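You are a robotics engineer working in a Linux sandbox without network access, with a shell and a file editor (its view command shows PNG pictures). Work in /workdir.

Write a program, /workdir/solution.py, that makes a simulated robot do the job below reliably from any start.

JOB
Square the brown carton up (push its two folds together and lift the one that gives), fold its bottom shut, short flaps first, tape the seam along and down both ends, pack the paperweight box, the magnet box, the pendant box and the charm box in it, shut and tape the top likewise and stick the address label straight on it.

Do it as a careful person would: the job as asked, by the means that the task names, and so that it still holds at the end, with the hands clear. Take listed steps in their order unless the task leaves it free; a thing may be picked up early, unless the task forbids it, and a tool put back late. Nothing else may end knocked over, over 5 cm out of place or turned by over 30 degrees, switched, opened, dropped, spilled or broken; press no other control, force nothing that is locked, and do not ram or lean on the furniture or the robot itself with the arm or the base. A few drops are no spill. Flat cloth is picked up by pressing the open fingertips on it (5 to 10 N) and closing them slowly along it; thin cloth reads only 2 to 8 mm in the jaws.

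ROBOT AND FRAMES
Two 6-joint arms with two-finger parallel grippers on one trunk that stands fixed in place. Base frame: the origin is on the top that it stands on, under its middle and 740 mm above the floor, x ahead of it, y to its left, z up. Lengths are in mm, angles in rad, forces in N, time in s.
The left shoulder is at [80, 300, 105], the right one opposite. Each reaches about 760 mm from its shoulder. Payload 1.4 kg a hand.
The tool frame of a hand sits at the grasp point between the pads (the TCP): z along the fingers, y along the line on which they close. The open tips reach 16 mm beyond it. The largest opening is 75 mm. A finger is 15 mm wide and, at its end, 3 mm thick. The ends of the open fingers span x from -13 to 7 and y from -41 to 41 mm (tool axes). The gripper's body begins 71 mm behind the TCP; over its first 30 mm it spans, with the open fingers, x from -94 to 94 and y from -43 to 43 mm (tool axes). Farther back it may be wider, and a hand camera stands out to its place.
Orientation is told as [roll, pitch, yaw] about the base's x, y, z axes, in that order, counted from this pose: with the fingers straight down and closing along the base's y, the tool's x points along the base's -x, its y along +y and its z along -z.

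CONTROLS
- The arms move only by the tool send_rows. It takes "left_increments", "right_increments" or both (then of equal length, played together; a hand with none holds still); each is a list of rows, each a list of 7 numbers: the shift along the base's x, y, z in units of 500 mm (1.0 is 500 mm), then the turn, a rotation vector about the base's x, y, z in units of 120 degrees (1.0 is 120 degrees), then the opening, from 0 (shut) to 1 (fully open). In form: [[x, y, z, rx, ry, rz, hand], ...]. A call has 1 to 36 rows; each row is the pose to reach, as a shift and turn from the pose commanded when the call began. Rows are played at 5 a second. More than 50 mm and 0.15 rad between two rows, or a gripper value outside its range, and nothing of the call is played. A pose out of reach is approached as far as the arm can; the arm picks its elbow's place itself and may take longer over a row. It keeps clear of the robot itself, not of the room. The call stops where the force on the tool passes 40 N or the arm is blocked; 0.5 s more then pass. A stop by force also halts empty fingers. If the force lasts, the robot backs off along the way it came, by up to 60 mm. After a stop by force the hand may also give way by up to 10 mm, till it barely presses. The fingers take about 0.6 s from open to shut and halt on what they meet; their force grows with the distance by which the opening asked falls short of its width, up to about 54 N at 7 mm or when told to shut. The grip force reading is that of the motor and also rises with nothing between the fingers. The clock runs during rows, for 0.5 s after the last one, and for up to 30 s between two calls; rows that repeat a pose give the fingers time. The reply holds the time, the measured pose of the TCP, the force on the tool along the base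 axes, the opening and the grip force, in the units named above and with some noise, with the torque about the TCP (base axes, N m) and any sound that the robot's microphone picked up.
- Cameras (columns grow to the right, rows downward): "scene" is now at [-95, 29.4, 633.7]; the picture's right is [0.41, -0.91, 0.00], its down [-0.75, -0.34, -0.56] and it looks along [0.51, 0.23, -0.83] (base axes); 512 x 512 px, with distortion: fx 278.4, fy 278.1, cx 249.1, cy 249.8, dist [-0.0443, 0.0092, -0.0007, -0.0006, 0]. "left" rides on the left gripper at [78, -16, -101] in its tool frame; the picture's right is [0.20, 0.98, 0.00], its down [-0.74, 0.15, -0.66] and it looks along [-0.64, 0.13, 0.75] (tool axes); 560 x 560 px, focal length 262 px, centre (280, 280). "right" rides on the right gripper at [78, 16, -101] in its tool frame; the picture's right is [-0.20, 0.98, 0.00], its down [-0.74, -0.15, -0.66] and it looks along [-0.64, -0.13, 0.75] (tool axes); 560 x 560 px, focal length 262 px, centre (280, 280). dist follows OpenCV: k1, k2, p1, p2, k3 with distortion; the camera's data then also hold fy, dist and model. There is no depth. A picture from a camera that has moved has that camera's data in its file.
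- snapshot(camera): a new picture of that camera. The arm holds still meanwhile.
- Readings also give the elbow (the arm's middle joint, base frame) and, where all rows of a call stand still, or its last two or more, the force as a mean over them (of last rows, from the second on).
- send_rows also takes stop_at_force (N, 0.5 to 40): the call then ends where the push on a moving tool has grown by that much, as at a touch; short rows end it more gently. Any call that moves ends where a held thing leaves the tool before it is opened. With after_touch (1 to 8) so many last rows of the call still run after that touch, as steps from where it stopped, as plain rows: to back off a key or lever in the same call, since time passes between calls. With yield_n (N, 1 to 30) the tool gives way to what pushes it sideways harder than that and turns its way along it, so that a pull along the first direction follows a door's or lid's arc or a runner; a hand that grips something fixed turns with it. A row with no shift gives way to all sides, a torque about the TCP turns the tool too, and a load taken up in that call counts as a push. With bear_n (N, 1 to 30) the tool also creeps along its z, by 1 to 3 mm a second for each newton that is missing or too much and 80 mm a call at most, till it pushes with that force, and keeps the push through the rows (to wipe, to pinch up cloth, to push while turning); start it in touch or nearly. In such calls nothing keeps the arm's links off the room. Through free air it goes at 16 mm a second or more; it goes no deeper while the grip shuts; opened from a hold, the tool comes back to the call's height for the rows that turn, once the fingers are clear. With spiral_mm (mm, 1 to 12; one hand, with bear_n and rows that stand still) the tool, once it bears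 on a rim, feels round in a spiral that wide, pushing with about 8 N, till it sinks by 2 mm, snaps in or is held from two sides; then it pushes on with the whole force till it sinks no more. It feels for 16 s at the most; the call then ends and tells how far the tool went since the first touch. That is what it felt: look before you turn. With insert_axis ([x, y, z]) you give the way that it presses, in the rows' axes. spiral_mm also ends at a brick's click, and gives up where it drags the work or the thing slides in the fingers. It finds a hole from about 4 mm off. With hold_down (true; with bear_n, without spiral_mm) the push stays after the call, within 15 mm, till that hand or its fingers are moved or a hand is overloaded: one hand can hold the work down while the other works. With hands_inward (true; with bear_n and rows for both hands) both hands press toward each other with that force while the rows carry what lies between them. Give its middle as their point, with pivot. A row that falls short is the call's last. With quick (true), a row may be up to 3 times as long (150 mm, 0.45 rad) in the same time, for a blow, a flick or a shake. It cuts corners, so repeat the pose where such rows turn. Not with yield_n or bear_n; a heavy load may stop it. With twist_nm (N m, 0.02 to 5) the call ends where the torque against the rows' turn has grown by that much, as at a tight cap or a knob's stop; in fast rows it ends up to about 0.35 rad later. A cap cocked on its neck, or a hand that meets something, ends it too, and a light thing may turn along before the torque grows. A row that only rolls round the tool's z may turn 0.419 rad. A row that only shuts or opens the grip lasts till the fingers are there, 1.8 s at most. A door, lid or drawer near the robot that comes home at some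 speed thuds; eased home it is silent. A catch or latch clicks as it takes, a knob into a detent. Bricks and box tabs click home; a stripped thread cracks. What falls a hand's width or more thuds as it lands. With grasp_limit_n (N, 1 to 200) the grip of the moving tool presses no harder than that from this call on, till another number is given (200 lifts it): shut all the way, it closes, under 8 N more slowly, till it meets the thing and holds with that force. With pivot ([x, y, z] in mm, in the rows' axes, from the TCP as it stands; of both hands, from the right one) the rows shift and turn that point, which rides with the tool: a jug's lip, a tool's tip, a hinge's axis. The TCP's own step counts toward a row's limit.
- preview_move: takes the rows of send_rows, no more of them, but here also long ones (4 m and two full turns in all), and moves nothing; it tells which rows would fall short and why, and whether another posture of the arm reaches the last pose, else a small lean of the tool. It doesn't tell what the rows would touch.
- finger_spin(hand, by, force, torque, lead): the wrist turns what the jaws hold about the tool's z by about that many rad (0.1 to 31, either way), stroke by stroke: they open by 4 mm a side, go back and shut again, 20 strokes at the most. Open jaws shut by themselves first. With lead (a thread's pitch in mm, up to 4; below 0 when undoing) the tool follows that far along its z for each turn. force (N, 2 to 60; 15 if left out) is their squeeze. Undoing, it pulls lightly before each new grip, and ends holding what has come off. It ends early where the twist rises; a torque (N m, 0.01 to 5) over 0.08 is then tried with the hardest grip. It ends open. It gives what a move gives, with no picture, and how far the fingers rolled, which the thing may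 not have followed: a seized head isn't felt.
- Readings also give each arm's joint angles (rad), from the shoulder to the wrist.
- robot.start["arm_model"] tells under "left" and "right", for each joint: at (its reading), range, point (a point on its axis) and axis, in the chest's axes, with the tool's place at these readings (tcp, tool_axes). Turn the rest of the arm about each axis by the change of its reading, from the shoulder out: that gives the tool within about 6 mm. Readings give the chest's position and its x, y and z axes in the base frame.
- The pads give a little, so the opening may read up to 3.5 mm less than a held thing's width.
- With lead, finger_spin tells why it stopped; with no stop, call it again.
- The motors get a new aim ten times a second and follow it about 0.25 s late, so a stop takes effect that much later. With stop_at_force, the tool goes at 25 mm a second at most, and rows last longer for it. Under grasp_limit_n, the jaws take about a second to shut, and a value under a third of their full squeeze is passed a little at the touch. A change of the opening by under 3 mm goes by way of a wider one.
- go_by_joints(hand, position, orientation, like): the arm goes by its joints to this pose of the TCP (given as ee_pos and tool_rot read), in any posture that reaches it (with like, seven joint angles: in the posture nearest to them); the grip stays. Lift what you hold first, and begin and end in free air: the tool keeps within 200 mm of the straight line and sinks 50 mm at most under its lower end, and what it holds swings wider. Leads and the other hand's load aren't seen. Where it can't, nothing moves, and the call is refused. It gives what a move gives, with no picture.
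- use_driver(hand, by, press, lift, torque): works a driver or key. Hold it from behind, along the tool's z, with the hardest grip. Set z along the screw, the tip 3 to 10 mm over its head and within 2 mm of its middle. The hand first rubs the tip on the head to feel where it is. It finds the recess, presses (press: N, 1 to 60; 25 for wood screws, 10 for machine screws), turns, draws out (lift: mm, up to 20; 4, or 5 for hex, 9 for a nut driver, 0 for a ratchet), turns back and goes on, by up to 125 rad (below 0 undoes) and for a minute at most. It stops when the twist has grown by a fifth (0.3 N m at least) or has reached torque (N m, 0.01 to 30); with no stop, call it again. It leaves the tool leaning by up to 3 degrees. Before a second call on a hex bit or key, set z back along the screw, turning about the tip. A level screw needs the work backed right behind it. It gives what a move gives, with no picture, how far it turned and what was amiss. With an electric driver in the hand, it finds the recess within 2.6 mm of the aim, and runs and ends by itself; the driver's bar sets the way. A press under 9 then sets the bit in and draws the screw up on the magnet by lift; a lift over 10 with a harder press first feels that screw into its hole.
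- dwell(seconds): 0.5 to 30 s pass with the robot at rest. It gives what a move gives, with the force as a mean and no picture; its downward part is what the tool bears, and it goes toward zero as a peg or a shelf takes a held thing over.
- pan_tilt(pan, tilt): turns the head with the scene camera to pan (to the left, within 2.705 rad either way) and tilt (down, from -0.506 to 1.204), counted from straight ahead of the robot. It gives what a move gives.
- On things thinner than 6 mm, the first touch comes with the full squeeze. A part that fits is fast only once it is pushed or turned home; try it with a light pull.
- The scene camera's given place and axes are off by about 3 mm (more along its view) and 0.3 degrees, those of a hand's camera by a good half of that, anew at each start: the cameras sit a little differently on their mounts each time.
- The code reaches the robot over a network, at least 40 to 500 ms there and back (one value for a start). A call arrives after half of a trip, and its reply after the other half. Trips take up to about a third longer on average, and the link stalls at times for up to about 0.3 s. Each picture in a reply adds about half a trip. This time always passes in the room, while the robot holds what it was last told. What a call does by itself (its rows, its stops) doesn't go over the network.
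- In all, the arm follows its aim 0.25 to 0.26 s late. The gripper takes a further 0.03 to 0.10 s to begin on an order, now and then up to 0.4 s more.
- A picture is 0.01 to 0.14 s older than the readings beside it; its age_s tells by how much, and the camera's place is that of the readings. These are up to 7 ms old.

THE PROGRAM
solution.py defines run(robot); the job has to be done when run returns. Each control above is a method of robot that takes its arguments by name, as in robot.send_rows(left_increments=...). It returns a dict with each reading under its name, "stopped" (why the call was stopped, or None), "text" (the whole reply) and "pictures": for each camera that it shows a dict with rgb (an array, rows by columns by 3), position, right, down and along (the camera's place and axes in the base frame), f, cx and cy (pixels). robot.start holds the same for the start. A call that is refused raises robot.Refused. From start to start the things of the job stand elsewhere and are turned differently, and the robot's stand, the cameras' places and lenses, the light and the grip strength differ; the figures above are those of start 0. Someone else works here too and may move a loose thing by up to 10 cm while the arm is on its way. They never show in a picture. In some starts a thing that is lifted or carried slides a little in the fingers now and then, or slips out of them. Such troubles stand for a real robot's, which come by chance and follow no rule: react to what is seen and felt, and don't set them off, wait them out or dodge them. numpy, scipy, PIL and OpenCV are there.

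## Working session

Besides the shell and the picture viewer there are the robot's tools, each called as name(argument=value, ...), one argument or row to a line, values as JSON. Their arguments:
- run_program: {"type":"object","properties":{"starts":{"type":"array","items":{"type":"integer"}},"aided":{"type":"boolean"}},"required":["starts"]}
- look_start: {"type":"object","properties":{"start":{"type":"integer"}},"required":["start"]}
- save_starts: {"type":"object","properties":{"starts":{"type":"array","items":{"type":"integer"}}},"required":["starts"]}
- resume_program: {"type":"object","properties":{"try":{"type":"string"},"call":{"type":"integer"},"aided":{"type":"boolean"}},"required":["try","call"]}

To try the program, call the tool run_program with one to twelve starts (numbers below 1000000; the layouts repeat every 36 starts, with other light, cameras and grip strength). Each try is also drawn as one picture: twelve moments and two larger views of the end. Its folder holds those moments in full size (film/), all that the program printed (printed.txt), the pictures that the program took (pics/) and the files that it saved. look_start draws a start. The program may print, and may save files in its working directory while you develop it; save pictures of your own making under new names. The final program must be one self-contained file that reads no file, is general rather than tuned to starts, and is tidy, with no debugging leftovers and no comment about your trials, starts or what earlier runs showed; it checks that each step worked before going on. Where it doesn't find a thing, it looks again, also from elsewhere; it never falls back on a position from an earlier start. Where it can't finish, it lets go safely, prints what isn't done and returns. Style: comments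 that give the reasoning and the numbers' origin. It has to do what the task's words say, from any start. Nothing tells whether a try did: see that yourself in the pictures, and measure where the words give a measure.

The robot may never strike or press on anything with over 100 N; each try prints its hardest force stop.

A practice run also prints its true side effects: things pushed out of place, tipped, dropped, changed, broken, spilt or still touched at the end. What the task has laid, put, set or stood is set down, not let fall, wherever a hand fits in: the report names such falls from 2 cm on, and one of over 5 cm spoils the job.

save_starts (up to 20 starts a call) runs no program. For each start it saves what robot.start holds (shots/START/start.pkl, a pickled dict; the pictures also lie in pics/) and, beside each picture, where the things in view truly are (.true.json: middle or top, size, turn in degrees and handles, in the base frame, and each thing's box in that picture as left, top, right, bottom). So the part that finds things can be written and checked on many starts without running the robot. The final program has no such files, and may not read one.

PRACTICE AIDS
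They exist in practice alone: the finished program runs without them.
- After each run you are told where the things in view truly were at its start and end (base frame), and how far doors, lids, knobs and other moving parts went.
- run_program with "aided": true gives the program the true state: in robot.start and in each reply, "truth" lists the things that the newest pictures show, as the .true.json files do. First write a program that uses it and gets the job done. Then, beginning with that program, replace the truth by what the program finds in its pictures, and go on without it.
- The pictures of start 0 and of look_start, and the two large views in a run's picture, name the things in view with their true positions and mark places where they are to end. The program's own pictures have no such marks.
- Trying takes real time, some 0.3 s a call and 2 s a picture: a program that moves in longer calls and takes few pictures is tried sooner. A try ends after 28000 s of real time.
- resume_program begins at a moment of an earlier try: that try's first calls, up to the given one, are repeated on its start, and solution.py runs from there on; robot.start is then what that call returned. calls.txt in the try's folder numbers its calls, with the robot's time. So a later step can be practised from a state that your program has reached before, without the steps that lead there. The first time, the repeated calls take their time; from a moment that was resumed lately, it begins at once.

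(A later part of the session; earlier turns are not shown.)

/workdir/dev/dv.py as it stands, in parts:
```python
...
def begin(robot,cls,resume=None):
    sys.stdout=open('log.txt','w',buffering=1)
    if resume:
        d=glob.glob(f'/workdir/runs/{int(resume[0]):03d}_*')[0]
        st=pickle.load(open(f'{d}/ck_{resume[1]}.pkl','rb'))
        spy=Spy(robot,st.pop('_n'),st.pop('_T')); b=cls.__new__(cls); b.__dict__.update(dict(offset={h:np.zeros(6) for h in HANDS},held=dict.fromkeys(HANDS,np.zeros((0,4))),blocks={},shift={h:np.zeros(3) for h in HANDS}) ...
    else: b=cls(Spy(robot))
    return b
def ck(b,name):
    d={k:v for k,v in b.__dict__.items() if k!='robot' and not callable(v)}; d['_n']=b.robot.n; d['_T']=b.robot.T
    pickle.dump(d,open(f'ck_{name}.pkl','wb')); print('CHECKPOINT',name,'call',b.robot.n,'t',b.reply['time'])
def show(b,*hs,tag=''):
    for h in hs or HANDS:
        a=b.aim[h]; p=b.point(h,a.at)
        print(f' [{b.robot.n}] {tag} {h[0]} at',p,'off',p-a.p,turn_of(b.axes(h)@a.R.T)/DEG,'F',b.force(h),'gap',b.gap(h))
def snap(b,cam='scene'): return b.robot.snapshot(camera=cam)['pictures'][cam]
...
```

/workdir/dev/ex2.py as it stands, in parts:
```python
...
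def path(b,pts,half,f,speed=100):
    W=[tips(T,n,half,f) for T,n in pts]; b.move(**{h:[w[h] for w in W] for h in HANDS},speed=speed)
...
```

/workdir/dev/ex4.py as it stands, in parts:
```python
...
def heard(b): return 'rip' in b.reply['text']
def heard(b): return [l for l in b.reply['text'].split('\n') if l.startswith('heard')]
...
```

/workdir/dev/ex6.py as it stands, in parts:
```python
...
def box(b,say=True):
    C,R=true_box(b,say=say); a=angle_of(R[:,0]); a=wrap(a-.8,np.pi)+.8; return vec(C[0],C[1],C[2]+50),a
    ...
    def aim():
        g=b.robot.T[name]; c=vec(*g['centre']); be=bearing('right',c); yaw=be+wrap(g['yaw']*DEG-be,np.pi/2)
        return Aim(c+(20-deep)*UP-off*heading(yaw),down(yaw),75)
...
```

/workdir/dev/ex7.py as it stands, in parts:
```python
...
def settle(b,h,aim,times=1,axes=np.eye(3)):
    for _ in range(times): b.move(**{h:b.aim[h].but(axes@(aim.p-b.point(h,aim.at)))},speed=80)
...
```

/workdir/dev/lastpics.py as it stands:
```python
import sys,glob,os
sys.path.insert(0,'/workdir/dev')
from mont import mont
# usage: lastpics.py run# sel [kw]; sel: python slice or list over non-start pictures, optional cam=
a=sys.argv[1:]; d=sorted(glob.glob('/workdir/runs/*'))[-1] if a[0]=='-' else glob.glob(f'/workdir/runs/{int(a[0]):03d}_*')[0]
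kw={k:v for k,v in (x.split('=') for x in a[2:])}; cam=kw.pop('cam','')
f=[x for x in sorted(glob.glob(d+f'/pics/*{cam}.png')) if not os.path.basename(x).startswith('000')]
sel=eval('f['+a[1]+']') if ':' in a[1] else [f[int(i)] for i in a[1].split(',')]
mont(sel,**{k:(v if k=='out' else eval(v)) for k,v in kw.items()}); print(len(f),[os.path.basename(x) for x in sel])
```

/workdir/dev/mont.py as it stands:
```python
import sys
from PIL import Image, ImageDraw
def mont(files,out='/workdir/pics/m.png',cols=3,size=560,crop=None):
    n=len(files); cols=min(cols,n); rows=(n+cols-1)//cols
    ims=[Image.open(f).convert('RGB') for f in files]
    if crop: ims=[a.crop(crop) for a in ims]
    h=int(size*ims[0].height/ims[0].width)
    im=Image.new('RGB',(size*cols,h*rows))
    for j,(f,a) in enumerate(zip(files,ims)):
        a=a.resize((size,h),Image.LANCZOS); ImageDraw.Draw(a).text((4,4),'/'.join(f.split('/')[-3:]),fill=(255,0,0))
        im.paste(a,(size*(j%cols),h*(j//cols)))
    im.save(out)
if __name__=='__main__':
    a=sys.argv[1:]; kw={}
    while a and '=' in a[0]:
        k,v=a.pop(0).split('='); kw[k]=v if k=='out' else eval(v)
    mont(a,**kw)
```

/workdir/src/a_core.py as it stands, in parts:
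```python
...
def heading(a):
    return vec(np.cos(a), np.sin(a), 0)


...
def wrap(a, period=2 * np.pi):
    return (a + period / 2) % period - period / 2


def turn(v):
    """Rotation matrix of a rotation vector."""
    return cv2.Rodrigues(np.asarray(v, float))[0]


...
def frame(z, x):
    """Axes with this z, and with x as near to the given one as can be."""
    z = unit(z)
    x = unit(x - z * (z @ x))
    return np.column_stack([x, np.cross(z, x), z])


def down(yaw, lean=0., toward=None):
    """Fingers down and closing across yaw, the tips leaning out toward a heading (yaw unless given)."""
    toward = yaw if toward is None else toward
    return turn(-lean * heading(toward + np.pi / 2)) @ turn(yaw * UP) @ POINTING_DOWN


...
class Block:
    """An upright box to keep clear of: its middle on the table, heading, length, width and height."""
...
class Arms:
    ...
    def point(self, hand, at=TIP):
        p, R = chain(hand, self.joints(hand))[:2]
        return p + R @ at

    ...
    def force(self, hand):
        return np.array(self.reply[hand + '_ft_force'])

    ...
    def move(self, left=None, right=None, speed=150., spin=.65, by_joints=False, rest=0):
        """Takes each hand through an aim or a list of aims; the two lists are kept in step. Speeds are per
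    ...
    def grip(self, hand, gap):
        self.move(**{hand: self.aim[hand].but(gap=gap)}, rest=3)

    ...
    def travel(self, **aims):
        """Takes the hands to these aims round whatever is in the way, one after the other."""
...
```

View /workdir/pics/m.png

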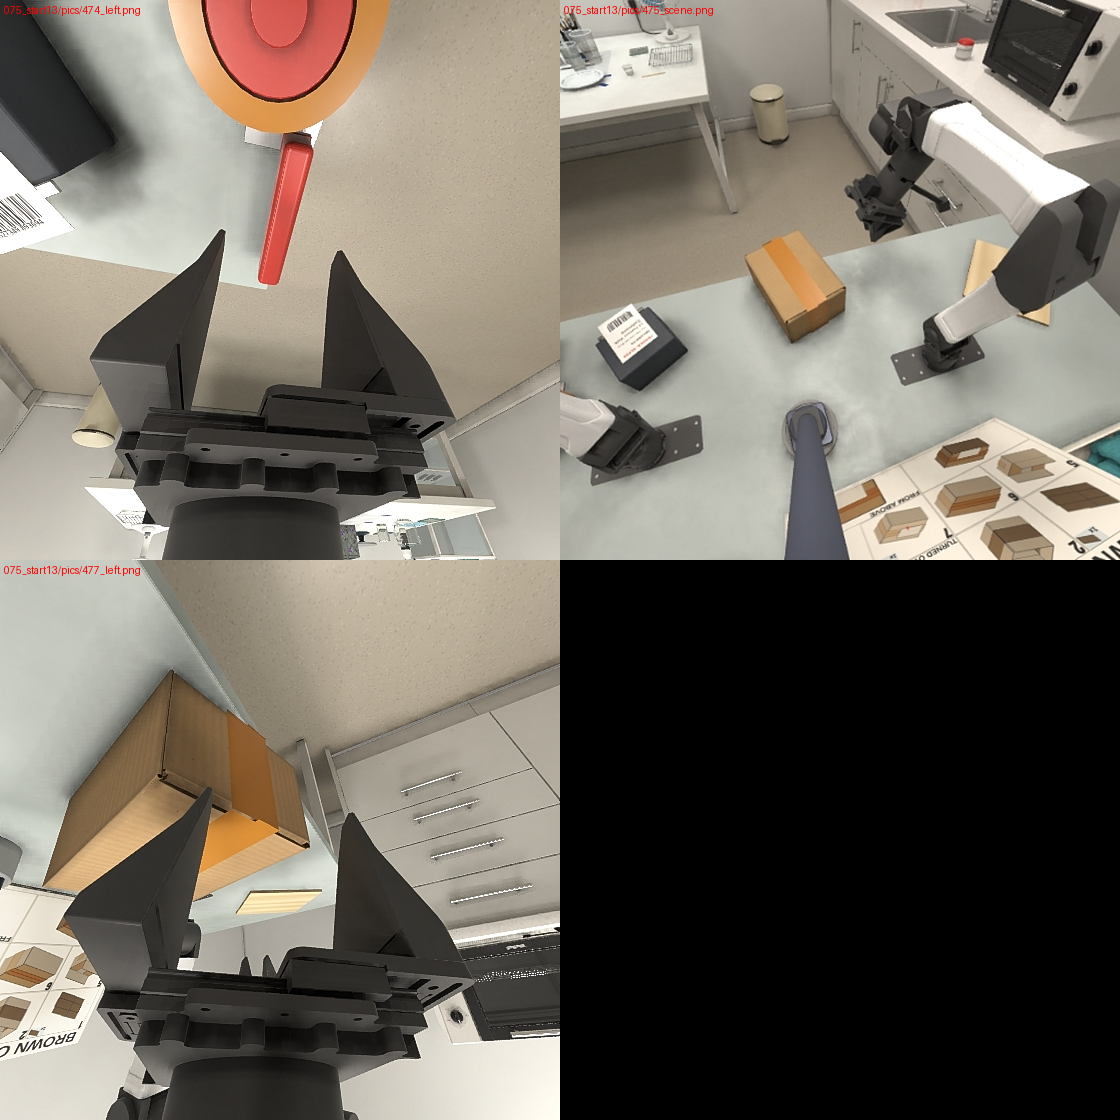

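```bash
cd /workdir && cat > solution.py <<'EOF'
import sys; sys.path.insert(0,'/workdir/dev')
from ex7 import *
@guard
def run(robot):
    b=begin(robot,Arms,(74,'taped')); T=b.robot.T
    L=vec(*T['address label']['centre']); f=heading(31*DEG)
    b.blocks['carton']=Block((303,-46),16*DEG,207,147,105)
    def cam(h,target,az,el,dist):
        s=1 if h=='left' else -1; d=np.cos(el*DEG)*heading(az*DEG)-np.sin(el*DEG)*UP
        R=down(az*DEG,(90-el-12)*DEG); return Aim(target-dist*d,R,75,at=vec(78,-16*s,-101))
    b.travel(left=cam('left',L+25*f,-45,25,210)); snap(b,'left')
    b.travel(left=cam('left',L+10*f,20,80,190)); snap(b,'left')
    b.travel(left=Aim([250,480,200],down(.6,.5)))
    b.travel(right=cam('right',L+45*f,100,15,230)); snap(b,'right'); snap(b)
EOF
python3 dev/mock.py "box=(303,-46,52,16)" 2>&1 | tail -3
```

```text
MOCK ok 
```

resume_program(
  try="074_start13",
  call=403,
  aided=true,
)

```text
start 13: the program ran to its end; ended at 601 s after 8 calls; force stops 0; side effects: none; picture: runs/076_start13/film.png
truly, at the start (base frame, mm): brown carton middle [247.0, -187.0, 2.0], turned 98.0 degrees; paperweight box middle [182.0, -502.0, 28.0], turned -129.0 degrees; brown carton inside top [292.0, -181.0, 74.0], turned 98.0 degrees; magnet box middle [115.0, -576.0, 28.0], turned -137.0 degrees; pendant box middle [257.0, -568.0, 28.0], turned -134.0 degrees; charm box middle [190.0, -643.0, 28.0], turned -126.0 degrees; address label middle [277.0, 312.0, 75.0], turned 121.0 degrees; brown carton left bottom flap middle [333.0, -205.0, 8.0], turned to 0.0 degrees (shut 90.0, open 0.0); label feeder middle [254.0, 299.0, 38.0], turned 121.0 degrees; brown carton front bottom flap middle [333.0, -175.0, 2.0], turned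 to 0.0 degrees (shut 90.0, open 0.0); brown carton left wall middle [252.0, -217.0, 8.0], turned to 2.0 degrees (shut 90.0, open 0.0); brown carton left top flap middle [170.0, -229.0, 8.0], turned to 0.0 degrees (shut 90.0, open 0.0); brown carton front top flap middle [162.0, -199.0, 2.0], turned to 0.0 degrees (shut 90.0, open 0.0); red tape gun middle [208.0, 115.0, 29.0], turned -175.0 degrees; brown carton back bottom flap middle [313.0, -37.0, 11.0], turned to 0.0 degrees (shut 90.0, open 0.0); brown carton back wall middle [228.0, -49.0, 11.0], turned to 178.0 degrees (shut 90.0, open 0.0)
truly, at the end (base frame, mm): brown carton middle [281.0, 23.0, 52.0], turned 16.0 degrees; address label middle [277.0, 312.0, 75.0], turned 121.0 degrees; label feeder middle [254.0, 299.0, 38.0], turned 121.0 degrees; red tape gun middle [201.0, 499.0, 29.0], turned -178.0 degrees; brown carton front top flap middle [291.0, -12.0, 103.0], turned to 90.2 degrees (shut 90.0, open 0.0); brown carton back top flap middle [315.0, -80.0, 103.0], turned to 90.3 degrees (shut 90.0, open 0.0); brown carton left top flap middle [239.0, -63.0, 99.0], turned to 90.0 degrees (shut 90.0, open 0.0); brown carton left wall middle [205.0, -74.0, 52.0], turned to 88.3 degrees (shut 90.0, open 0.0)
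truly, parts that move: brown carton left bottom flap turns from 90 (shut) to 0 (open) degrees: 0 at the start, 0 to 0 on the way, 0 at the end; brown carton front bottom flap turns from 90 (shut) to 0 (open) degrees: 0 at the start, 0 to 90 on the way, 90 at the end; brown carton left wall turns from 90 (shut) to 0 (open) degrees: 2 at the start, 2 to 88.3 on the way, 88.3 at the end; brown carton left top flap turns from 90 (shut) to 0 (open) degrees: 0 at the start, 0 to 90 on the way, 90 at the end; brown carton front top flap turns from 90 (shut) to 0 (open) degrees: 0 at the start, 0 to 90.2 on the way, 90.2 at the end; brown carton back bottom flap turns from 90 (shut) to 0 (open) degrees: 0 at the start, 0 to 90 on the way, 90 at the end; brown carton back wall turns from 90 (shut) to 0 (open) degrees: 178 at the start, 91.7 to 178 on the way, 91.7 at the end; brown carton back top flap turns from 90 (shut) to 0 (open) degrees: 90.3 at the start, 90.3 to 90.3 on the way, 90.3 at the end
```

```bash
cd /workdir && cat runs/076*/log.txt | cut -c1-400; python3 dev/lastpics.py 76 -4: size=560 cols=2
```

```text
5 ['477_left.png', '479_left.png', '482_right.png', '483_scene.png']
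```

View /workdir/pics/m.png

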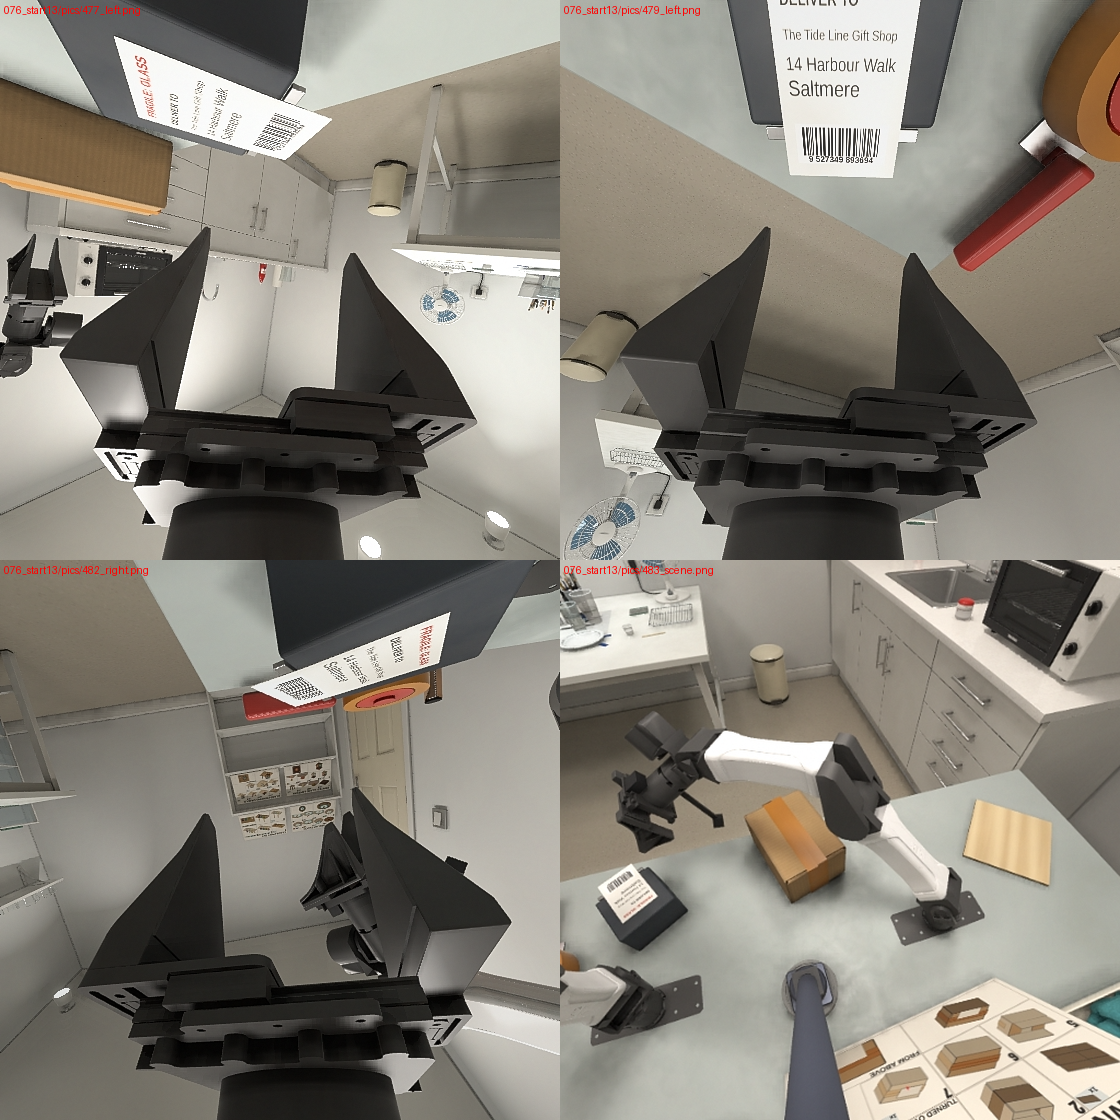

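```bash
cd /workdir && cat >> dev/ex7.py <<'EOF'
def side_grip(P,f,s,pitch,gap,push=0*X):
    """hand points along f turned by s*90deg, pitched down; straight side toward -f"""
    z=np.cos(pitch*DEG)*heading(f+s*np.pi/2)-np.sin(pitch*DEG)*UP
    return Aim(P,frame(z,-heading(f)),gap,push)
def lab(b,tag='',cam='scene'):
    snap(b,cam); t=b.robot.fresh.get('address label'); print('   LAB',tag,t and (t['centre'],t['yaw'],t['tilt'],t['foot_top_z']),'tip',b.point('left').round(),'F',b.force('left'),'gap',b.gap('left'),heard(b))
EOF
cat > solution.py <<'EOF'
import sys; sys.path.insert(0,'/workdir/dev')
from ex7 import *
@guard
def run(robot):
    b=begin(robot,Arms,(74,'taped')); T=b.robot.T
    L=vec(*T['address label']['centre']); f=31*DEG; F=heading(f); S=heading(f+np.pi/2)
    b.blocks['carton']=Block((303,-46),16*DEG,207,147,105)
    b.travel(right=Aim([330,-330,200],down(0,.5),0))
    A=side_grip(L+47*F+18*S+2*UP,f,-1,22,30)
    b.travel(left=A.but(45*F+50*UP)); b.move(left=A.but(45*F)); settle(b,'left',A.but(45*F)); d=b.aim['left'].p-A.p-45*F; lab(b,'before','left')
    b.move(left=A.but(d),speed=50); settle(b,'left',A); lab(b,'at','left'); ck(b,'at')
    b.grip('left',0); lab(b,'shut'); snap(b,'left'); A=b.aim['left']
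    for z in (10,25,50,90):
        b.move(left=A.but(z*UP),speed=40); lab(b,z)
    snap(b,'left'); ck(b,'lifted')
EOF
python3 dev/mock.py "box=(303,-46,52,16)" 2>&1 | tail -3
```

```text
   LAB 90 ([277.0, 312.0, 75.0], 121.0, 0, [75.0, 76.0]) tip [308. 352. 167.] F [-0.9 -1.2 -1.2] gap 0.0 []
CHECKPOINT lifted call 423 t 607.2
```

resume_program(
  try="074_start13",
  call=403,
  aided=true,
)

```text
start 13: the program ran to its end; ended at 611 s after 20 calls; force stops 0; side effects: order label is still touched; picture: runs/077_start13/film.png
truly, at the start (base frame, mm): brown carton middle [247.0, -187.0, 2.0], turned 98.0 degrees; paperweight box middle [182.0, -502.0, 28.0], turned -129.0 degrees; brown carton inside top [292.0, -181.0, 74.0], turned 98.0 degrees; magnet box middle [115.0, -576.0, 28.0], turned -137.0 degrees; pendant box middle [257.0, -568.0, 28.0], turned -134.0 degrees; charm box middle [190.0, -643.0, 28.0], turned -126.0 degrees; address label middle [277.0, 312.0, 75.0], turned 121.0 degrees; brown carton left bottom flap middle [333.0, -205.0, 8.0], turned to 0.0 degrees (shut 90.0, open 0.0); label feeder middle [254.0, 299.0, 38.0], turned 121.0 degrees; brown carton front bottom flap middle [333.0, -175.0, 2.0], turned to 0.0 degrees (shut 90.0, open 0.0); brown carton left wall middle [252.0, -217.0, 8.0], turned to 2.0 degrees (shut 90.0, open 0.0); brown carton left top flap middle [170.0, -229.0, 8.0], turned to 0.0 degrees (shut 90.0, open 0.0); brown carton front top flap middle [162.0, -199.0, 2.0], turned to 0.0 degrees (shut 90.0, open 0.0); red tape gun middle [208.0, 115.0, 29.0], turned -175.0 degrees; brown carton back bottom flap middle [313.0, -37.0, 11.0], turned to 0.0 degrees (shut 90.0, open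 0.0); brown carton back wall middle [228.0, -49.0, 11.0], turned to 178.0 degrees (shut 90.0, open 0.0)
truly, at the end (base frame, mm): brown carton middle [281.0, 23.0, 52.0], turned 16.0 degrees; address label middle [277.0, 324.0, 134.0], turned 131.0 degrees; label feeder middle [254.0, 299.0, 38.0], turned 121.0 degrees; red tape gun middle [201.0, 499.0, 29.0], turned -178.0 degrees; brown carton back wall middle [325.0, -115.0, 52.0], turned to 91.7 degrees (shut 90.0, open 0.0); brown carton back top flap middle [315.0, -80.0, 103.0], turned to 90.3 degrees (shut 90.0, open 0.0); brown carton left top flap middle [239.0, -63.0, 99.0], turned to 90.0 degrees (shut 90.0, open 0.0); brown carton left wall middle [205.0, -74.0, 52.0], turned to 88.3 degrees (shut 90.0, open 0.0); brown carton front top flap middle [291.0, -12.0, 103.0], turned to 90.2 degrees (shut 90.0, open 0.0); goods board middle [186.0, -572.0, 4.0], turned -132.0 degrees; brown carton right wall middle [401.0, -18.0, 52.0], turned to 88.3 degrees (shut 90.0, open 0.0)
truly, parts that move: brown carton left bottom flap turns from 90 (shut) to 0 (open) degrees: 0 at the start, 0 to 0 on the way, 0 at the end; brown carton front bottom flap turns from 90 (shut) to 0 (open) degrees: 0 at the start, 0 to 0 on the way, 0 at the end; brown carton left wall turns from 90 (shut) to 0 (open) degrees: 2 at the start, 2 to 88.3 on the way, 88.3 at the end; brown carton left top flap turns from 90 (shut) to 0 (open) degrees: 0 at the start, 0 to 90 on the way, 90 at the end; brown carton front top flap turns from 90 (shut) to 0 (open) degrees: 0 at the start, 0 to 90.2 on the way, 90.2 at the end; brown carton back bottom flap turns from 90 (shut) to 0 (open) degrees: 0 at the start, 0 to 90 on the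 way, 90 at the end; brown carton back wall turns from 90 (shut) to 0 (open) degrees: 178 at the start, 91.7 to 178 on the way, 91.7 at the end; brown carton back top flap turns from 90 (shut) to 0 (open) degrees: 90.3 at the start, 90.3 to 90.3 on the way, 90.3 at the end
```

```bash
cd /workdir && cat runs/077*/log.txt | cut -c1-200; python3 dev/lastpics.py 77 -9,-8,-7,-5,-4,-2 size=400 cols=3
```

```text
   LAB before ([277.0, 312.0, 75.0], 121.0, 0, [75.0, 76.0]) tip [346. 375.  76.] F [-0.4  0.7  2.4] gap 29.8 []
   LAB at ([277.0, 312.0, 75.0], 121.0, 0, [75.0, 76.0]) tip [307. 350.  75.] F [ 0.2 -0.2 -0.8] gap 29.8 []
CHECKPOINT at call 411 t 601.0
   LAB shut ([277.0, 311.0, 80.0], 121.0, 0, [75.0, 86.0]) tip [306. 352.  74.] F [ 0.3  0.4 -0.6] gap 0.4 []
   LAB 10 ([276.0, 311.0, 84.0], 121.0, 13, [75.0, 94.0]) tip [305. 352.  82.] F [ 0.2  0.7 -2.3] gap 0.4 []
   LAB 25 ([273.0, 313.0, 92.0], 121.0, 24, [75.0, 109.0]) tip [304. 351.  98.] F [-0.5 -2.3 -1.4] gap 0.4 []
   LAB 50 ([273.0, 318.0, 105.0], 123.0, 34, [75.0, 135.0]) tip [305. 351. 122.] F [-1.2  0.5 -1.5] gap 0.4 []
   LAB 90 ([277.0, 323.0, 134.0], 131.0, 44, [92.0, 177.0]) tip [306. 351. 162.] F [ 0.1  0.5 -1. ] gap 0.4 []
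CHECKPOINT lifted call 423 t 610.1
10 ['480_left.png', '483_left.png', '485_scene.png', '488_scene.png', '490_scene.png', '494_scene.png']
```

View /workdir/pics/m.png

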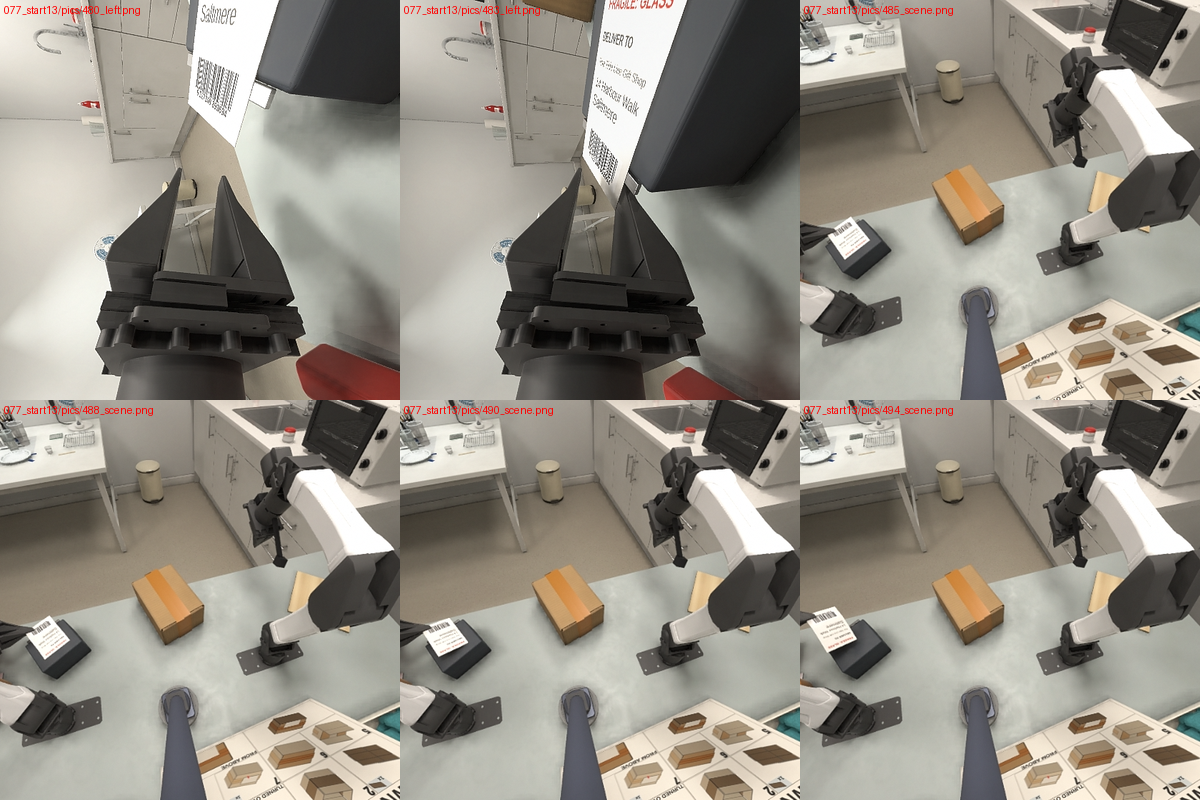

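```bash
cd /workdir && python3 dev/lastpics.py 77 -2,-1 size=560 cols=2; python3 - <<'EOF'
from PIL import Image
import glob
f=sorted(glob.glob('/workdir/runs/077*/pics/*_scene.png'))[-1]; g=sorted(glob.glob('/workdir/runs/077*/pics/*_left.png'))[-1]
a=Image.open(f).crop((0,220,140,360)).resize((560,560),Image.LANCZOS); b=Image.open(g)
m=Image.new('RGB',(1120,560)); m.paste(a,(0,0)); m.paste(b,(560,0)); m.save('/workdir/pics/m.png')
EOF
```

```text
10 ['494_scene.png', '495_left.png']
```

View /workdir/pics/m.png

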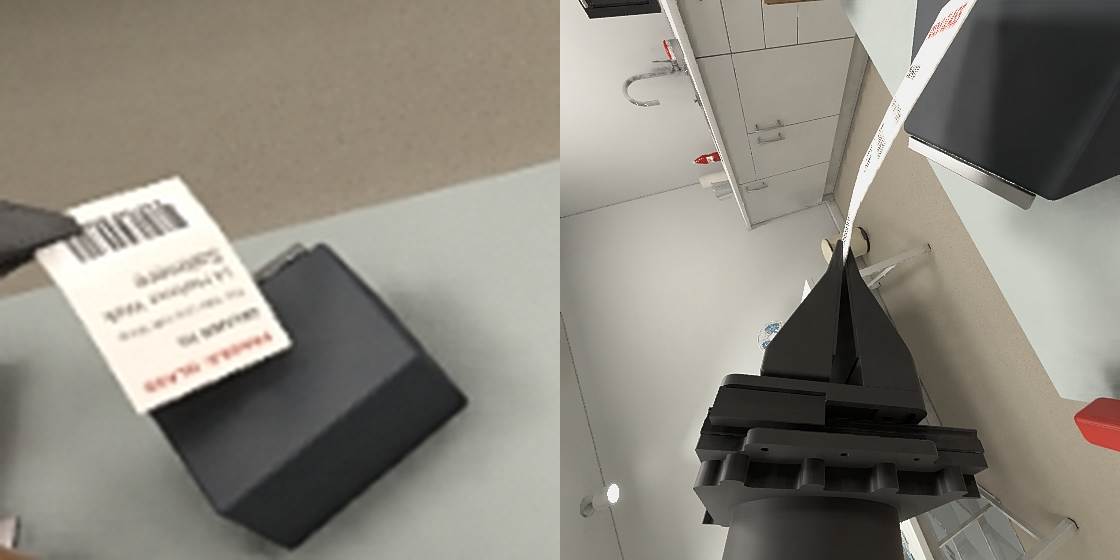

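```bash
cd /workdir
cat >> dev/ex7.py <<'EOF'
def labb(b,C,a,tag='',cam='scene'):
    snap(b,cam); t=b.robot.fresh.get('address label'); M=turn(a*UP)
    print('   LAB',tag,t and (((vec(*t['centre'])-C)@M).round(),round(wrap(t['yaw']*DEG-a-np.pi/2,np.pi)/DEG),t['tilt'],(vec(*t['foot_top_z'])-C[2]).round()),'tip',((b.point('left')-C)@M).round(),'F',b.force('left'),'gap',b.gap('left'),heard(b))
EOF
cat > solution.py <<'EOF'
import sys; sys.path.insert(0,'/workdir/dev')
from ex7 import *
@guard
def run(robot):
    b=begin(robot,Arms,(77,'lifted')); T=b.robot.T
    C,a=box(b); C=C+2.5*UP; e,n=heading(a),heading(a+np.pi/2)
    G=lambda x,z,pitch=3,gap=0,y=18: side_grip(C+x*e+y*n+z*UP,a+np.pi,1,pitch,gap)
    b.move(left=b.aim['left'].but(50*UP)); b.held['left']=np.array([(30,0,36,40),(60,0,36,50)],float)
    b.travel(left=G(-30,120)); labb(b,C,a); snap(b,'left'); ck(b,'above')
    for x,z in ((-25,90),(-25,75),(-30,60),(-38,45),(-44,32),(-46,24)):
        b.move(left=G(x,z),speed=40); labb(b,C,a,z)
    snap(b,'left'); ck(b,'laid')
    b.move(left=G(-46,26,gap=14),rest=3); labb(b,C,a,'open'); snap(b,'left')
    b.move(left=G(-46,26,gap=14,y=60),speed=40); labb(b,C,a,'out'); snap(b,'left')
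    b.move(left=G(-46,50,gap=14,y=100),speed=60); labb(b,C,a,'away'); snap(b,'left')
EOF
python3 dev/mock.py "box=(303,-46,52,16)" 2>&1 | tail -3
```

```text
MOCK ok [ 0.1  0.5 -1. ] gap 14.0 []
   LAB away (array([ 77., 363.,  30.]), 25, 44, array([-12.,  72.])) tip [-42.  92.  77.] F [ 0.1  0.5 -1. ] gap 14.0 []
```

resume_program(
  try="077_start13",
  call=423,
  aided=true,
)

```text
start 13: the program ran to its end; ended at 635 s after 27 calls; force stops 0; side effects: order label is still touched; picture: runs/078_start13/film.png
truly, at the start (base frame, mm): brown carton middle [247.0, -187.0, 2.0], turned 98.0 degrees; paperweight box middle [182.0, -502.0, 28.0], turned -129.0 degrees; brown carton inside top [292.0, -181.0, 74.0], turned 98.0 degrees; magnet box middle [115.0, -576.0, 28.0], turned -137.0 degrees; pendant box middle [257.0, -568.0, 28.0], turned -134.0 degrees; charm box middle [190.0, -643.0, 28.0], turned -126.0 degrees; address label middle [277.0, 312.0, 75.0], turned 121.0 degrees; brown carton left bottom flap middle [333.0, -205.0, 8.0], turned to 0.0 degrees (shut 90.0, open 0.0); label feeder middle [254.0, 299.0, 38.0], turned 121.0 degrees; brown carton front bottom flap middle [333.0, -175.0, 2.0], turned to 0.0 degrees (shut 90.0, open 0.0); brown carton left wall middle [252.0, -217.0, 8.0], turned to 2.0 degrees (shut 90.0, open 0.0); brown carton left top flap middle [170.0, -229.0, 8.0], turned to 0.0 degrees (shut 90.0, open 0.0); brown carton front top flap middle [162.0, -199.0, 2.0], turned to 0.0 degrees (shut 90.0, open 0.0); red tape gun middle [208.0, 115.0, 29.0], turned -175.0 degrees; brown carton back bottom flap middle [313.0, -37.0, 11.0], turned to 0.0 degrees (shut 90.0, open 0.0); brown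 carton back wall middle [228.0, -49.0, 11.0], turned to 178.0 degrees (shut 90.0, open 0.0)
truly, at the end (base frame, mm): brown carton middle [281.0, 23.0, 52.0], turned 16.0 degrees; address label middle [285.0, 33.0, 174.0], turned 106.0 degrees; brown carton front top flap middle [291.0, -12.0, 103.0], turned to 90.2 degrees (shut 90.0, open 0.0); brown carton left top flap middle [239.0, -63.0, 99.0], turned to 90.0 degrees (shut 90.0, open 0.0); brown carton back top flap middle [315.0, -80.0, 103.0], turned to 90.3 degrees (shut 90.0, open 0.0); brown carton left wall middle [205.0, -74.0, 52.0], turned to 88.3 degrees (shut 90.0, open 0.0); brown carton back wall middle [325.0, -115.0, 52.0], turned to 91.7 degrees (shut 90.0, open 0.0); label feeder middle [254.0, 299.0, 38.0], turned 121.0 degrees; goods board middle [186.0, -572.0, 4.0], turned -132.0 degrees
truly, parts that move: brown carton left bottom flap turns from 90 (shut) to 0 (open) degrees: 0 at the start, 0 to 0 on the way, 0 at the end; brown carton front bottom flap turns from 90 (shut) to 0 (open) degrees: 0 at the start, 0 to 0 on the way, 0 at the end; brown carton left wall turns from 90 (shut) to 0 (open) degrees: 2 at the start, 2 to 88.3 on the way, 88.3 at the end; brown carton left top flap turns from 90 (shut) to 0 (open) degrees: 0 at the start, 0 to 90 on the way, 90 at the end; brown carton front top flap turns from 90 (shut) to 0 (open) degrees: 0 at the start, 0 to 90.2 on the way, 90.2 at the end; brown carton back bottom flap turns from 90 (shut) to 0 (open) degrees: 0 at the start, 0 to 90 on the way, 90 at the end; brown carton back wall turns from 90 (shut) to 0 (open) degrees: 178 at the start, 91.7 to 178 on the way, 91.7 at the end; brown carton back top flap turns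 from 90 (shut) to 0 (open) degrees: 90.3 at the start, 90.3 to 90.3 on the way, 90.3 at the end
```

```bash
cd /workdir && cat runs/078*/log.txt | cut -c1-200; python3 dev/lastpics.py 78 -5: size=400 cols=3 cam=left
```

```text
   BOX [303. -46.  52.] ex [-96. -27.  -0.] ez [ -0.   0. 100.] th 88 bb=90 bt=90 ft=90 lt=90
   LAB  (array([ 17.,   7., 104.]), 0, 158, array([ 82., 125.])) tip [-30.  18. 119.] F [ 3.3 -2.3 -0.2] gap 0.0 []
CHECKPOINT above call 428 t 617.4
   LAB 90 (array([20.,  7., 79.]), 0, 158, array([ 57., 100.])) tip [-26.  18.  93.] F [ 0.3 -1.4  2.2] gap 0.0 []
   LAB 75 (array([22.,  6., 64.]), 0, 158, array([43., 86.])) tip [-25.  17.  79.] F [ 0.  -0.6  3.5] gap 0.0 []
   LAB 60 (array([20.,  7., 50.]), 0, 159, array([29., 70.])) tip [-29.  17.  63.] F [0.7 1.2 2.5] gap 0.0 []
   LAB 45 (array([11.,  6., 34.]), 0, 158, array([13., 56.])) tip [-37.  17.  48.] F [0.6 0.6 1.7] gap 0.0 []
   LAB 32 (array([ 6.,  7., 22.]), 0, 158, array([ 1., 44.])) tip [-43.  17.  36.] F [-0.2  1.1  2.6] gap 0.0 []
   LAB 24 (array([ 6.,  6., 16.]), 0, 162, array([ 0., 33.])) tip [-45.  17.  26.] F [ 0.5 -0.1  1.3] gap 0.0 []
CHECKPOINT laid call 441 t 626.9
   LAB open (array([ 4.,  6., 20.]), 0, 159, array([ 0., 41.])) tip [-45.  17.  26.] F [ 1.1 -0.1 -1.2] gap 14.0 []
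   LAB out (array([ 3., 46., 24.]), 0, 158, array([ 3., 46.])) tip [-45.  56.  30.] F [ 1.2 -3.7 -2.7] gap 14.0 []
   LAB away (array([ 4., 81., 68.]), 1, 159, array([47., 89.])) tip [-43.  92.  76.] F [ 0.4 -1.  -1.1] gap 14.0 []
6 ['501_left.png', '514_left.png', '517_left.png', '520_left.png', '523_left.png']
```

View /workdir/pics/m.png

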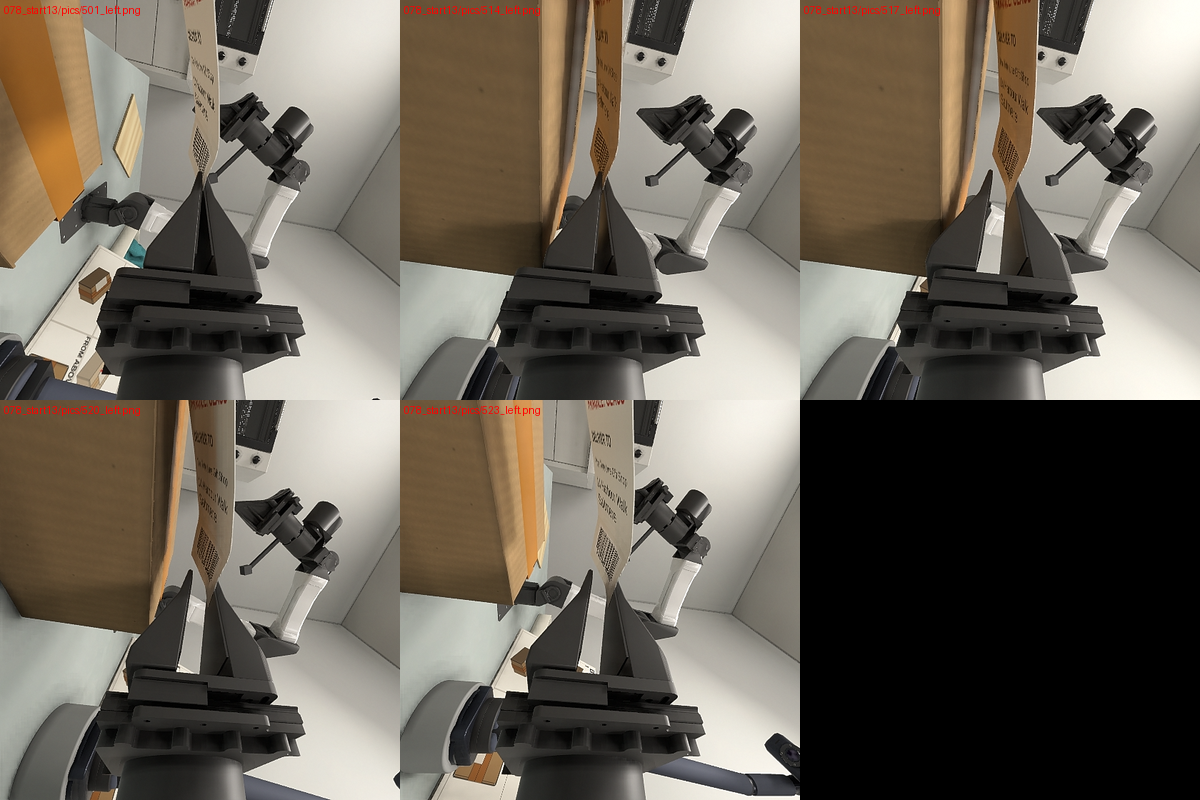

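```bash
cd /workdir && cat > solution.py <<'EOF'
import sys; sys.path.insert(0,'/workdir/dev')
from ex7 import *
@guard
def run(robot):
    b=begin(robot,Arms,(77,'lifted')); T=b.robot.T
    C,a=box(b); C=C+2.5*UP; e,n=heading(a),heading(a+np.pi/2)
    G=lambda x,z,pitch=3,gap=0,y=14: side_grip(C+x*e+y*n+z*UP,a,-1,pitch,gap)
    P=lambda x,z,f=0,y=0: Aim(C+x*e+y*n+z*UP,down(a+np.pi/2,25*DEG),20,-f*UP,vec(7,0,16))
    b.move(left=b.aim['left'].but(50*UP)); b.held['left']=np.array([(30,0,36,40),(60,0,36,50)],float)
    b.travel(left=G(45,100)); labb(b,C,a); snap(b,'left')
    for x,z in ((45,50),(45,30),(45,21)):
        b.move(left=G(x,z),speed=40); labb(b,C,a,z)
    b.held['left']=np.zeros((0,4)); b.blocks.pop('carton'); ck(b,'laid')
    b.travel(right=P(-35,50)); b.move(right=P(-35,0,6),speed=50,rest=3); labb(b,C,a,'pressed'); snap(b,'left'); show(b,'right')
    b.move(right=P(-10,0,6),speed=40); labb(b,C,a,'wiped'); ck(b,'pinned')
    b.move(left=G(45,26,gap=14),rest=3); labb(b,C,a,'open'); snap(b,'left')
    b.move(left=G(45,26,gap=14,y=45),speed=30); labb(b,C,a,'out'); snap(b,'left')
    b.move(left=G(45,40,gap=14,y=100),speed=60); labb(b,C,a,'away'); snap(b,'left')
    b.move(right=P(48,0,6),speed=40); labb(b,C,a,'wiped'); b.move(right=[P(48,30),P(48,60,0,-100)]); labb(b,C,a,'end'); box(b)
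EOF
python3 dev/mock.py "box=(303,-46,52,16)" 2>&1 | tail -3
```

```text
MOCK ok  [ 0.1  0.5 -1. ] gap 14.0 []
   LAB end (array([ 77., 363.,  30.]), 25, 44, array([-12.,  72.])) tip [ 45. 100.  40.] F [ 0.1  0.5 -1. ] gap 14.0 []
```

resume_program(
  try="077_start13",
  call=423,
  aided=true,
)

```text
start 13: the program ran to its end; ended at 643 s after 31 calls; force stops 0; side effects: none; picture: runs/079_start13/film.png
truly, at the start (base frame, mm): brown carton middle [247.0, -187.0, 2.0], turned 98.0 degrees; paperweight box middle [182.0, -502.0, 28.0], turned -129.0 degrees; brown carton inside top [292.0, -181.0, 74.0], turned 98.0 degrees; magnet box middle [115.0, -576.0, 28.0], turned -137.0 degrees; pendant box middle [257.0, -568.0, 28.0], turned -134.0 degrees; charm box middle [190.0, -643.0, 28.0], turned -126.0 degrees; address label middle [277.0, 312.0, 75.0], turned 121.0 degrees; brown carton left bottom flap middle [333.0, -205.0, 8.0], turned to 0.0 degrees (shut 90.0, open 0.0); label feeder middle [254.0, 299.0, 38.0], turned 121.0 degrees; brown carton front bottom flap middle [333.0, -175.0, 2.0], turned to 0.0 degrees (shut 90.0, open 0.0); brown carton left wall middle [252.0, -217.0, 8.0], turned to 2.0 degrees (shut 90.0, open 0.0); brown carton left top flap middle [170.0, -229.0, 8.0], turned to 0.0 degrees (shut 90.0, open 0.0); brown carton front top flap middle [162.0, -199.0, 2.0], turned to 0.0 degrees (shut 90.0, open 0.0); red tape gun middle [208.0, 115.0, 29.0], turned -175.0 degrees; brown carton back bottom flap middle [313.0, -37.0, 11.0], turned to 0.0 degrees (shut 90.0, open 0.0); brown carton back wall middle [228.0, -49.0, 11.0], turned to 178.0 degrees (shut 90.0, open 0.0)
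truly, at the end (base frame, mm): brown carton middle [334.0, 41.0, 52.0], turned 17.0 degrees; address label middle [363.0, -19.0, 105.0], turned 111.0 degrees; brown carton front top flap middle [344.0, 6.0, 103.0], turned to 90.2 degrees (shut 90.0, open 0.0); brown carton back top flap middle [369.0, -62.0, 103.0], turned to 90.2 degrees (shut 90.0, open 0.0); brown carton left top flap middle [293.0, -46.0, 99.0], turned to 89.9 degrees (shut 90.0, open 0.0); brown carton back wall middle [379.0, -96.0, 52.0], turned to 91.7 degrees (shut 90.0, open 0.0); brown carton front bottom flap middle [344.0, 6.0, 2.0], turned to 90.0 degrees (shut 90.0, open 0.0); brown carton left wall middle [259.0, -57.0, 52.0], turned to 88.3 degrees (shut 90.0, open 0.0); brown carton right wall middle [454.0, 2.0, 52.0], turned to 88.3 degrees (shut 90.0, open 0.0); brown carton back bottom flap middle [369.0, -62.0, 2.0], turned to 90.0 degrees (shut 90.0, open 0.0); label feeder middle [254.0, 299.0, 38.0], turned 121.0 degrees
truly, parts that move: brown carton left bottom flap turns from 90 (shut) to 0 (open) degrees: 0 at the start, 0 to 0 on the way, 0 at the end; brown carton front bottom flap turns from 90 (shut) to 0 (open) degrees: 0 at the start, 0 to 90 on the way, 90 at the end; brown carton left wall turns from 90 (shut) to 0 (open) degrees: 2 at the start, 2 to 88.3 on the way, 88.3 at the end; brown carton left top flap turns from 90 (shut) to 0 (open) degrees: 0 at the start, 0 to 90 on the way, 89.9 at the end; brown carton front top flap turns from 90 (shut) to 0 (open) degrees: 0 at the start, 0 to 90.2 on the way, 90.2 at the end; brown carton back bottom flap turns from 90 (shut) to 0 (open) degrees: 0 at the start, 0 to 90 on the way, 90 at the end; brown carton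 back wall turns from 90 (shut) to 0 (open) degrees: 178 at the start, 91.7 to 178 on the way, 91.7 at the end; brown carton back top flap turns from 90 (shut) to 0 (open) degrees: 90.3 at the start, 90.2 to 90.3 on the way, 90.2 at the end
```

```bash
cd /workdir && cat runs/079*/log.txt | cut -c1-200; python3 dev/lastpics.py 79 -11,-8,-6,-4,-3,-1 size=400 cols=3
```

```text
   BOX [303. -46.  52.] ex [-96. -27.  -0.] ez [ -0.  -0. 100.] th 88 bt=90 ft=90 lt=90
   LAB  (array([ 2.,  4., 91.]), 0, 25, array([ 67., 115.])) tip [ 45.  14. 106.] F [2.2 0.7 1.8] gap 0.1 []
   LAB 50 (array([ 3.,  2., 42.]), 1, 23, array([19., 64.])) tip [45. 14. 55.] F [-0.4  0.5  1.9] gap 0.1 []
   LAB 30 (array([ 3.,  2., 22.]), 1, 23, array([ 0., 44.])) tip [45. 14. 34.] F [-0.2 -0.4  1.6] gap 0.1 []
   LAB 21 (array([ 2.,  0., 17.]), 1, 18, array([ 0., 34.])) tip [46. 14. 25.] F [-0.5  1.3  2.7] gap 0.1 []
CHECKPOINT laid call 434 t 621.3
   LAB pressed (array([ 4.,  1., 17.]), 1, 40, array([ 0., 35.])) tip [45. 14. 24.] F [0.5 1.1 1.6] gap 0.1 []
 [438]  r at [266.6 -62.  101.9] off [-2.7 -6.4 -2.9] [-2.   1.1 -0.2] F [1.  1.5 6.2] gap 20.3
   LAB wiped (array([ 4.,  1., 17.]), 0, 40, array([-1., 34.])) tip [45. 14. 24.] F [-0.2  0.1  1.6] gap 0.1 []
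CHECKPOINT pinned call 440 t 630.4
   LAB open (array([ 4.,  2., 14.]), -3, 43, array([ 0., 28.])) tip [45. 14. 23.] F [ 1.1 -0.7 -1.4] gap 14.0 []
   LAB out (array([ 7.,  5., 15.]), 4, 15, array([ 0., 30.])) tip [46. 43. 24.] F [ 1.6 -1.6 -3.9] gap 14.0 []
   LAB away (array([8., 7., 2.]), 4, 6, array([0., 5.])) tip [46. 98. 40.] F [ 1.6 -2.  -3. ] gap 14.0 []
   LAB wiped (array([64., 10.,  0.]), 5, 0, array([0., 0.])) tip [46. 98. 40.] F [ 2.1 -0.3 -1.6] gap 14.0 []
   LAB end (array([65.,  9.,  0.]), 5, 0, array([0., 0.])) tip [46. 98. 40.] F [ 2.5 -1.1 -0.9] gap 14.0 []
   BOX [356. -27.  52.] ex [-96. -29.  -0.] ez [ -0.  -0. 100.] th 88 bt=90 fb=90 ft=90 lt=90
19 ['512_left.png', '517_left.png', '520_left.png', '523_left.png', '525_scene.png', '528_scene.png']
```

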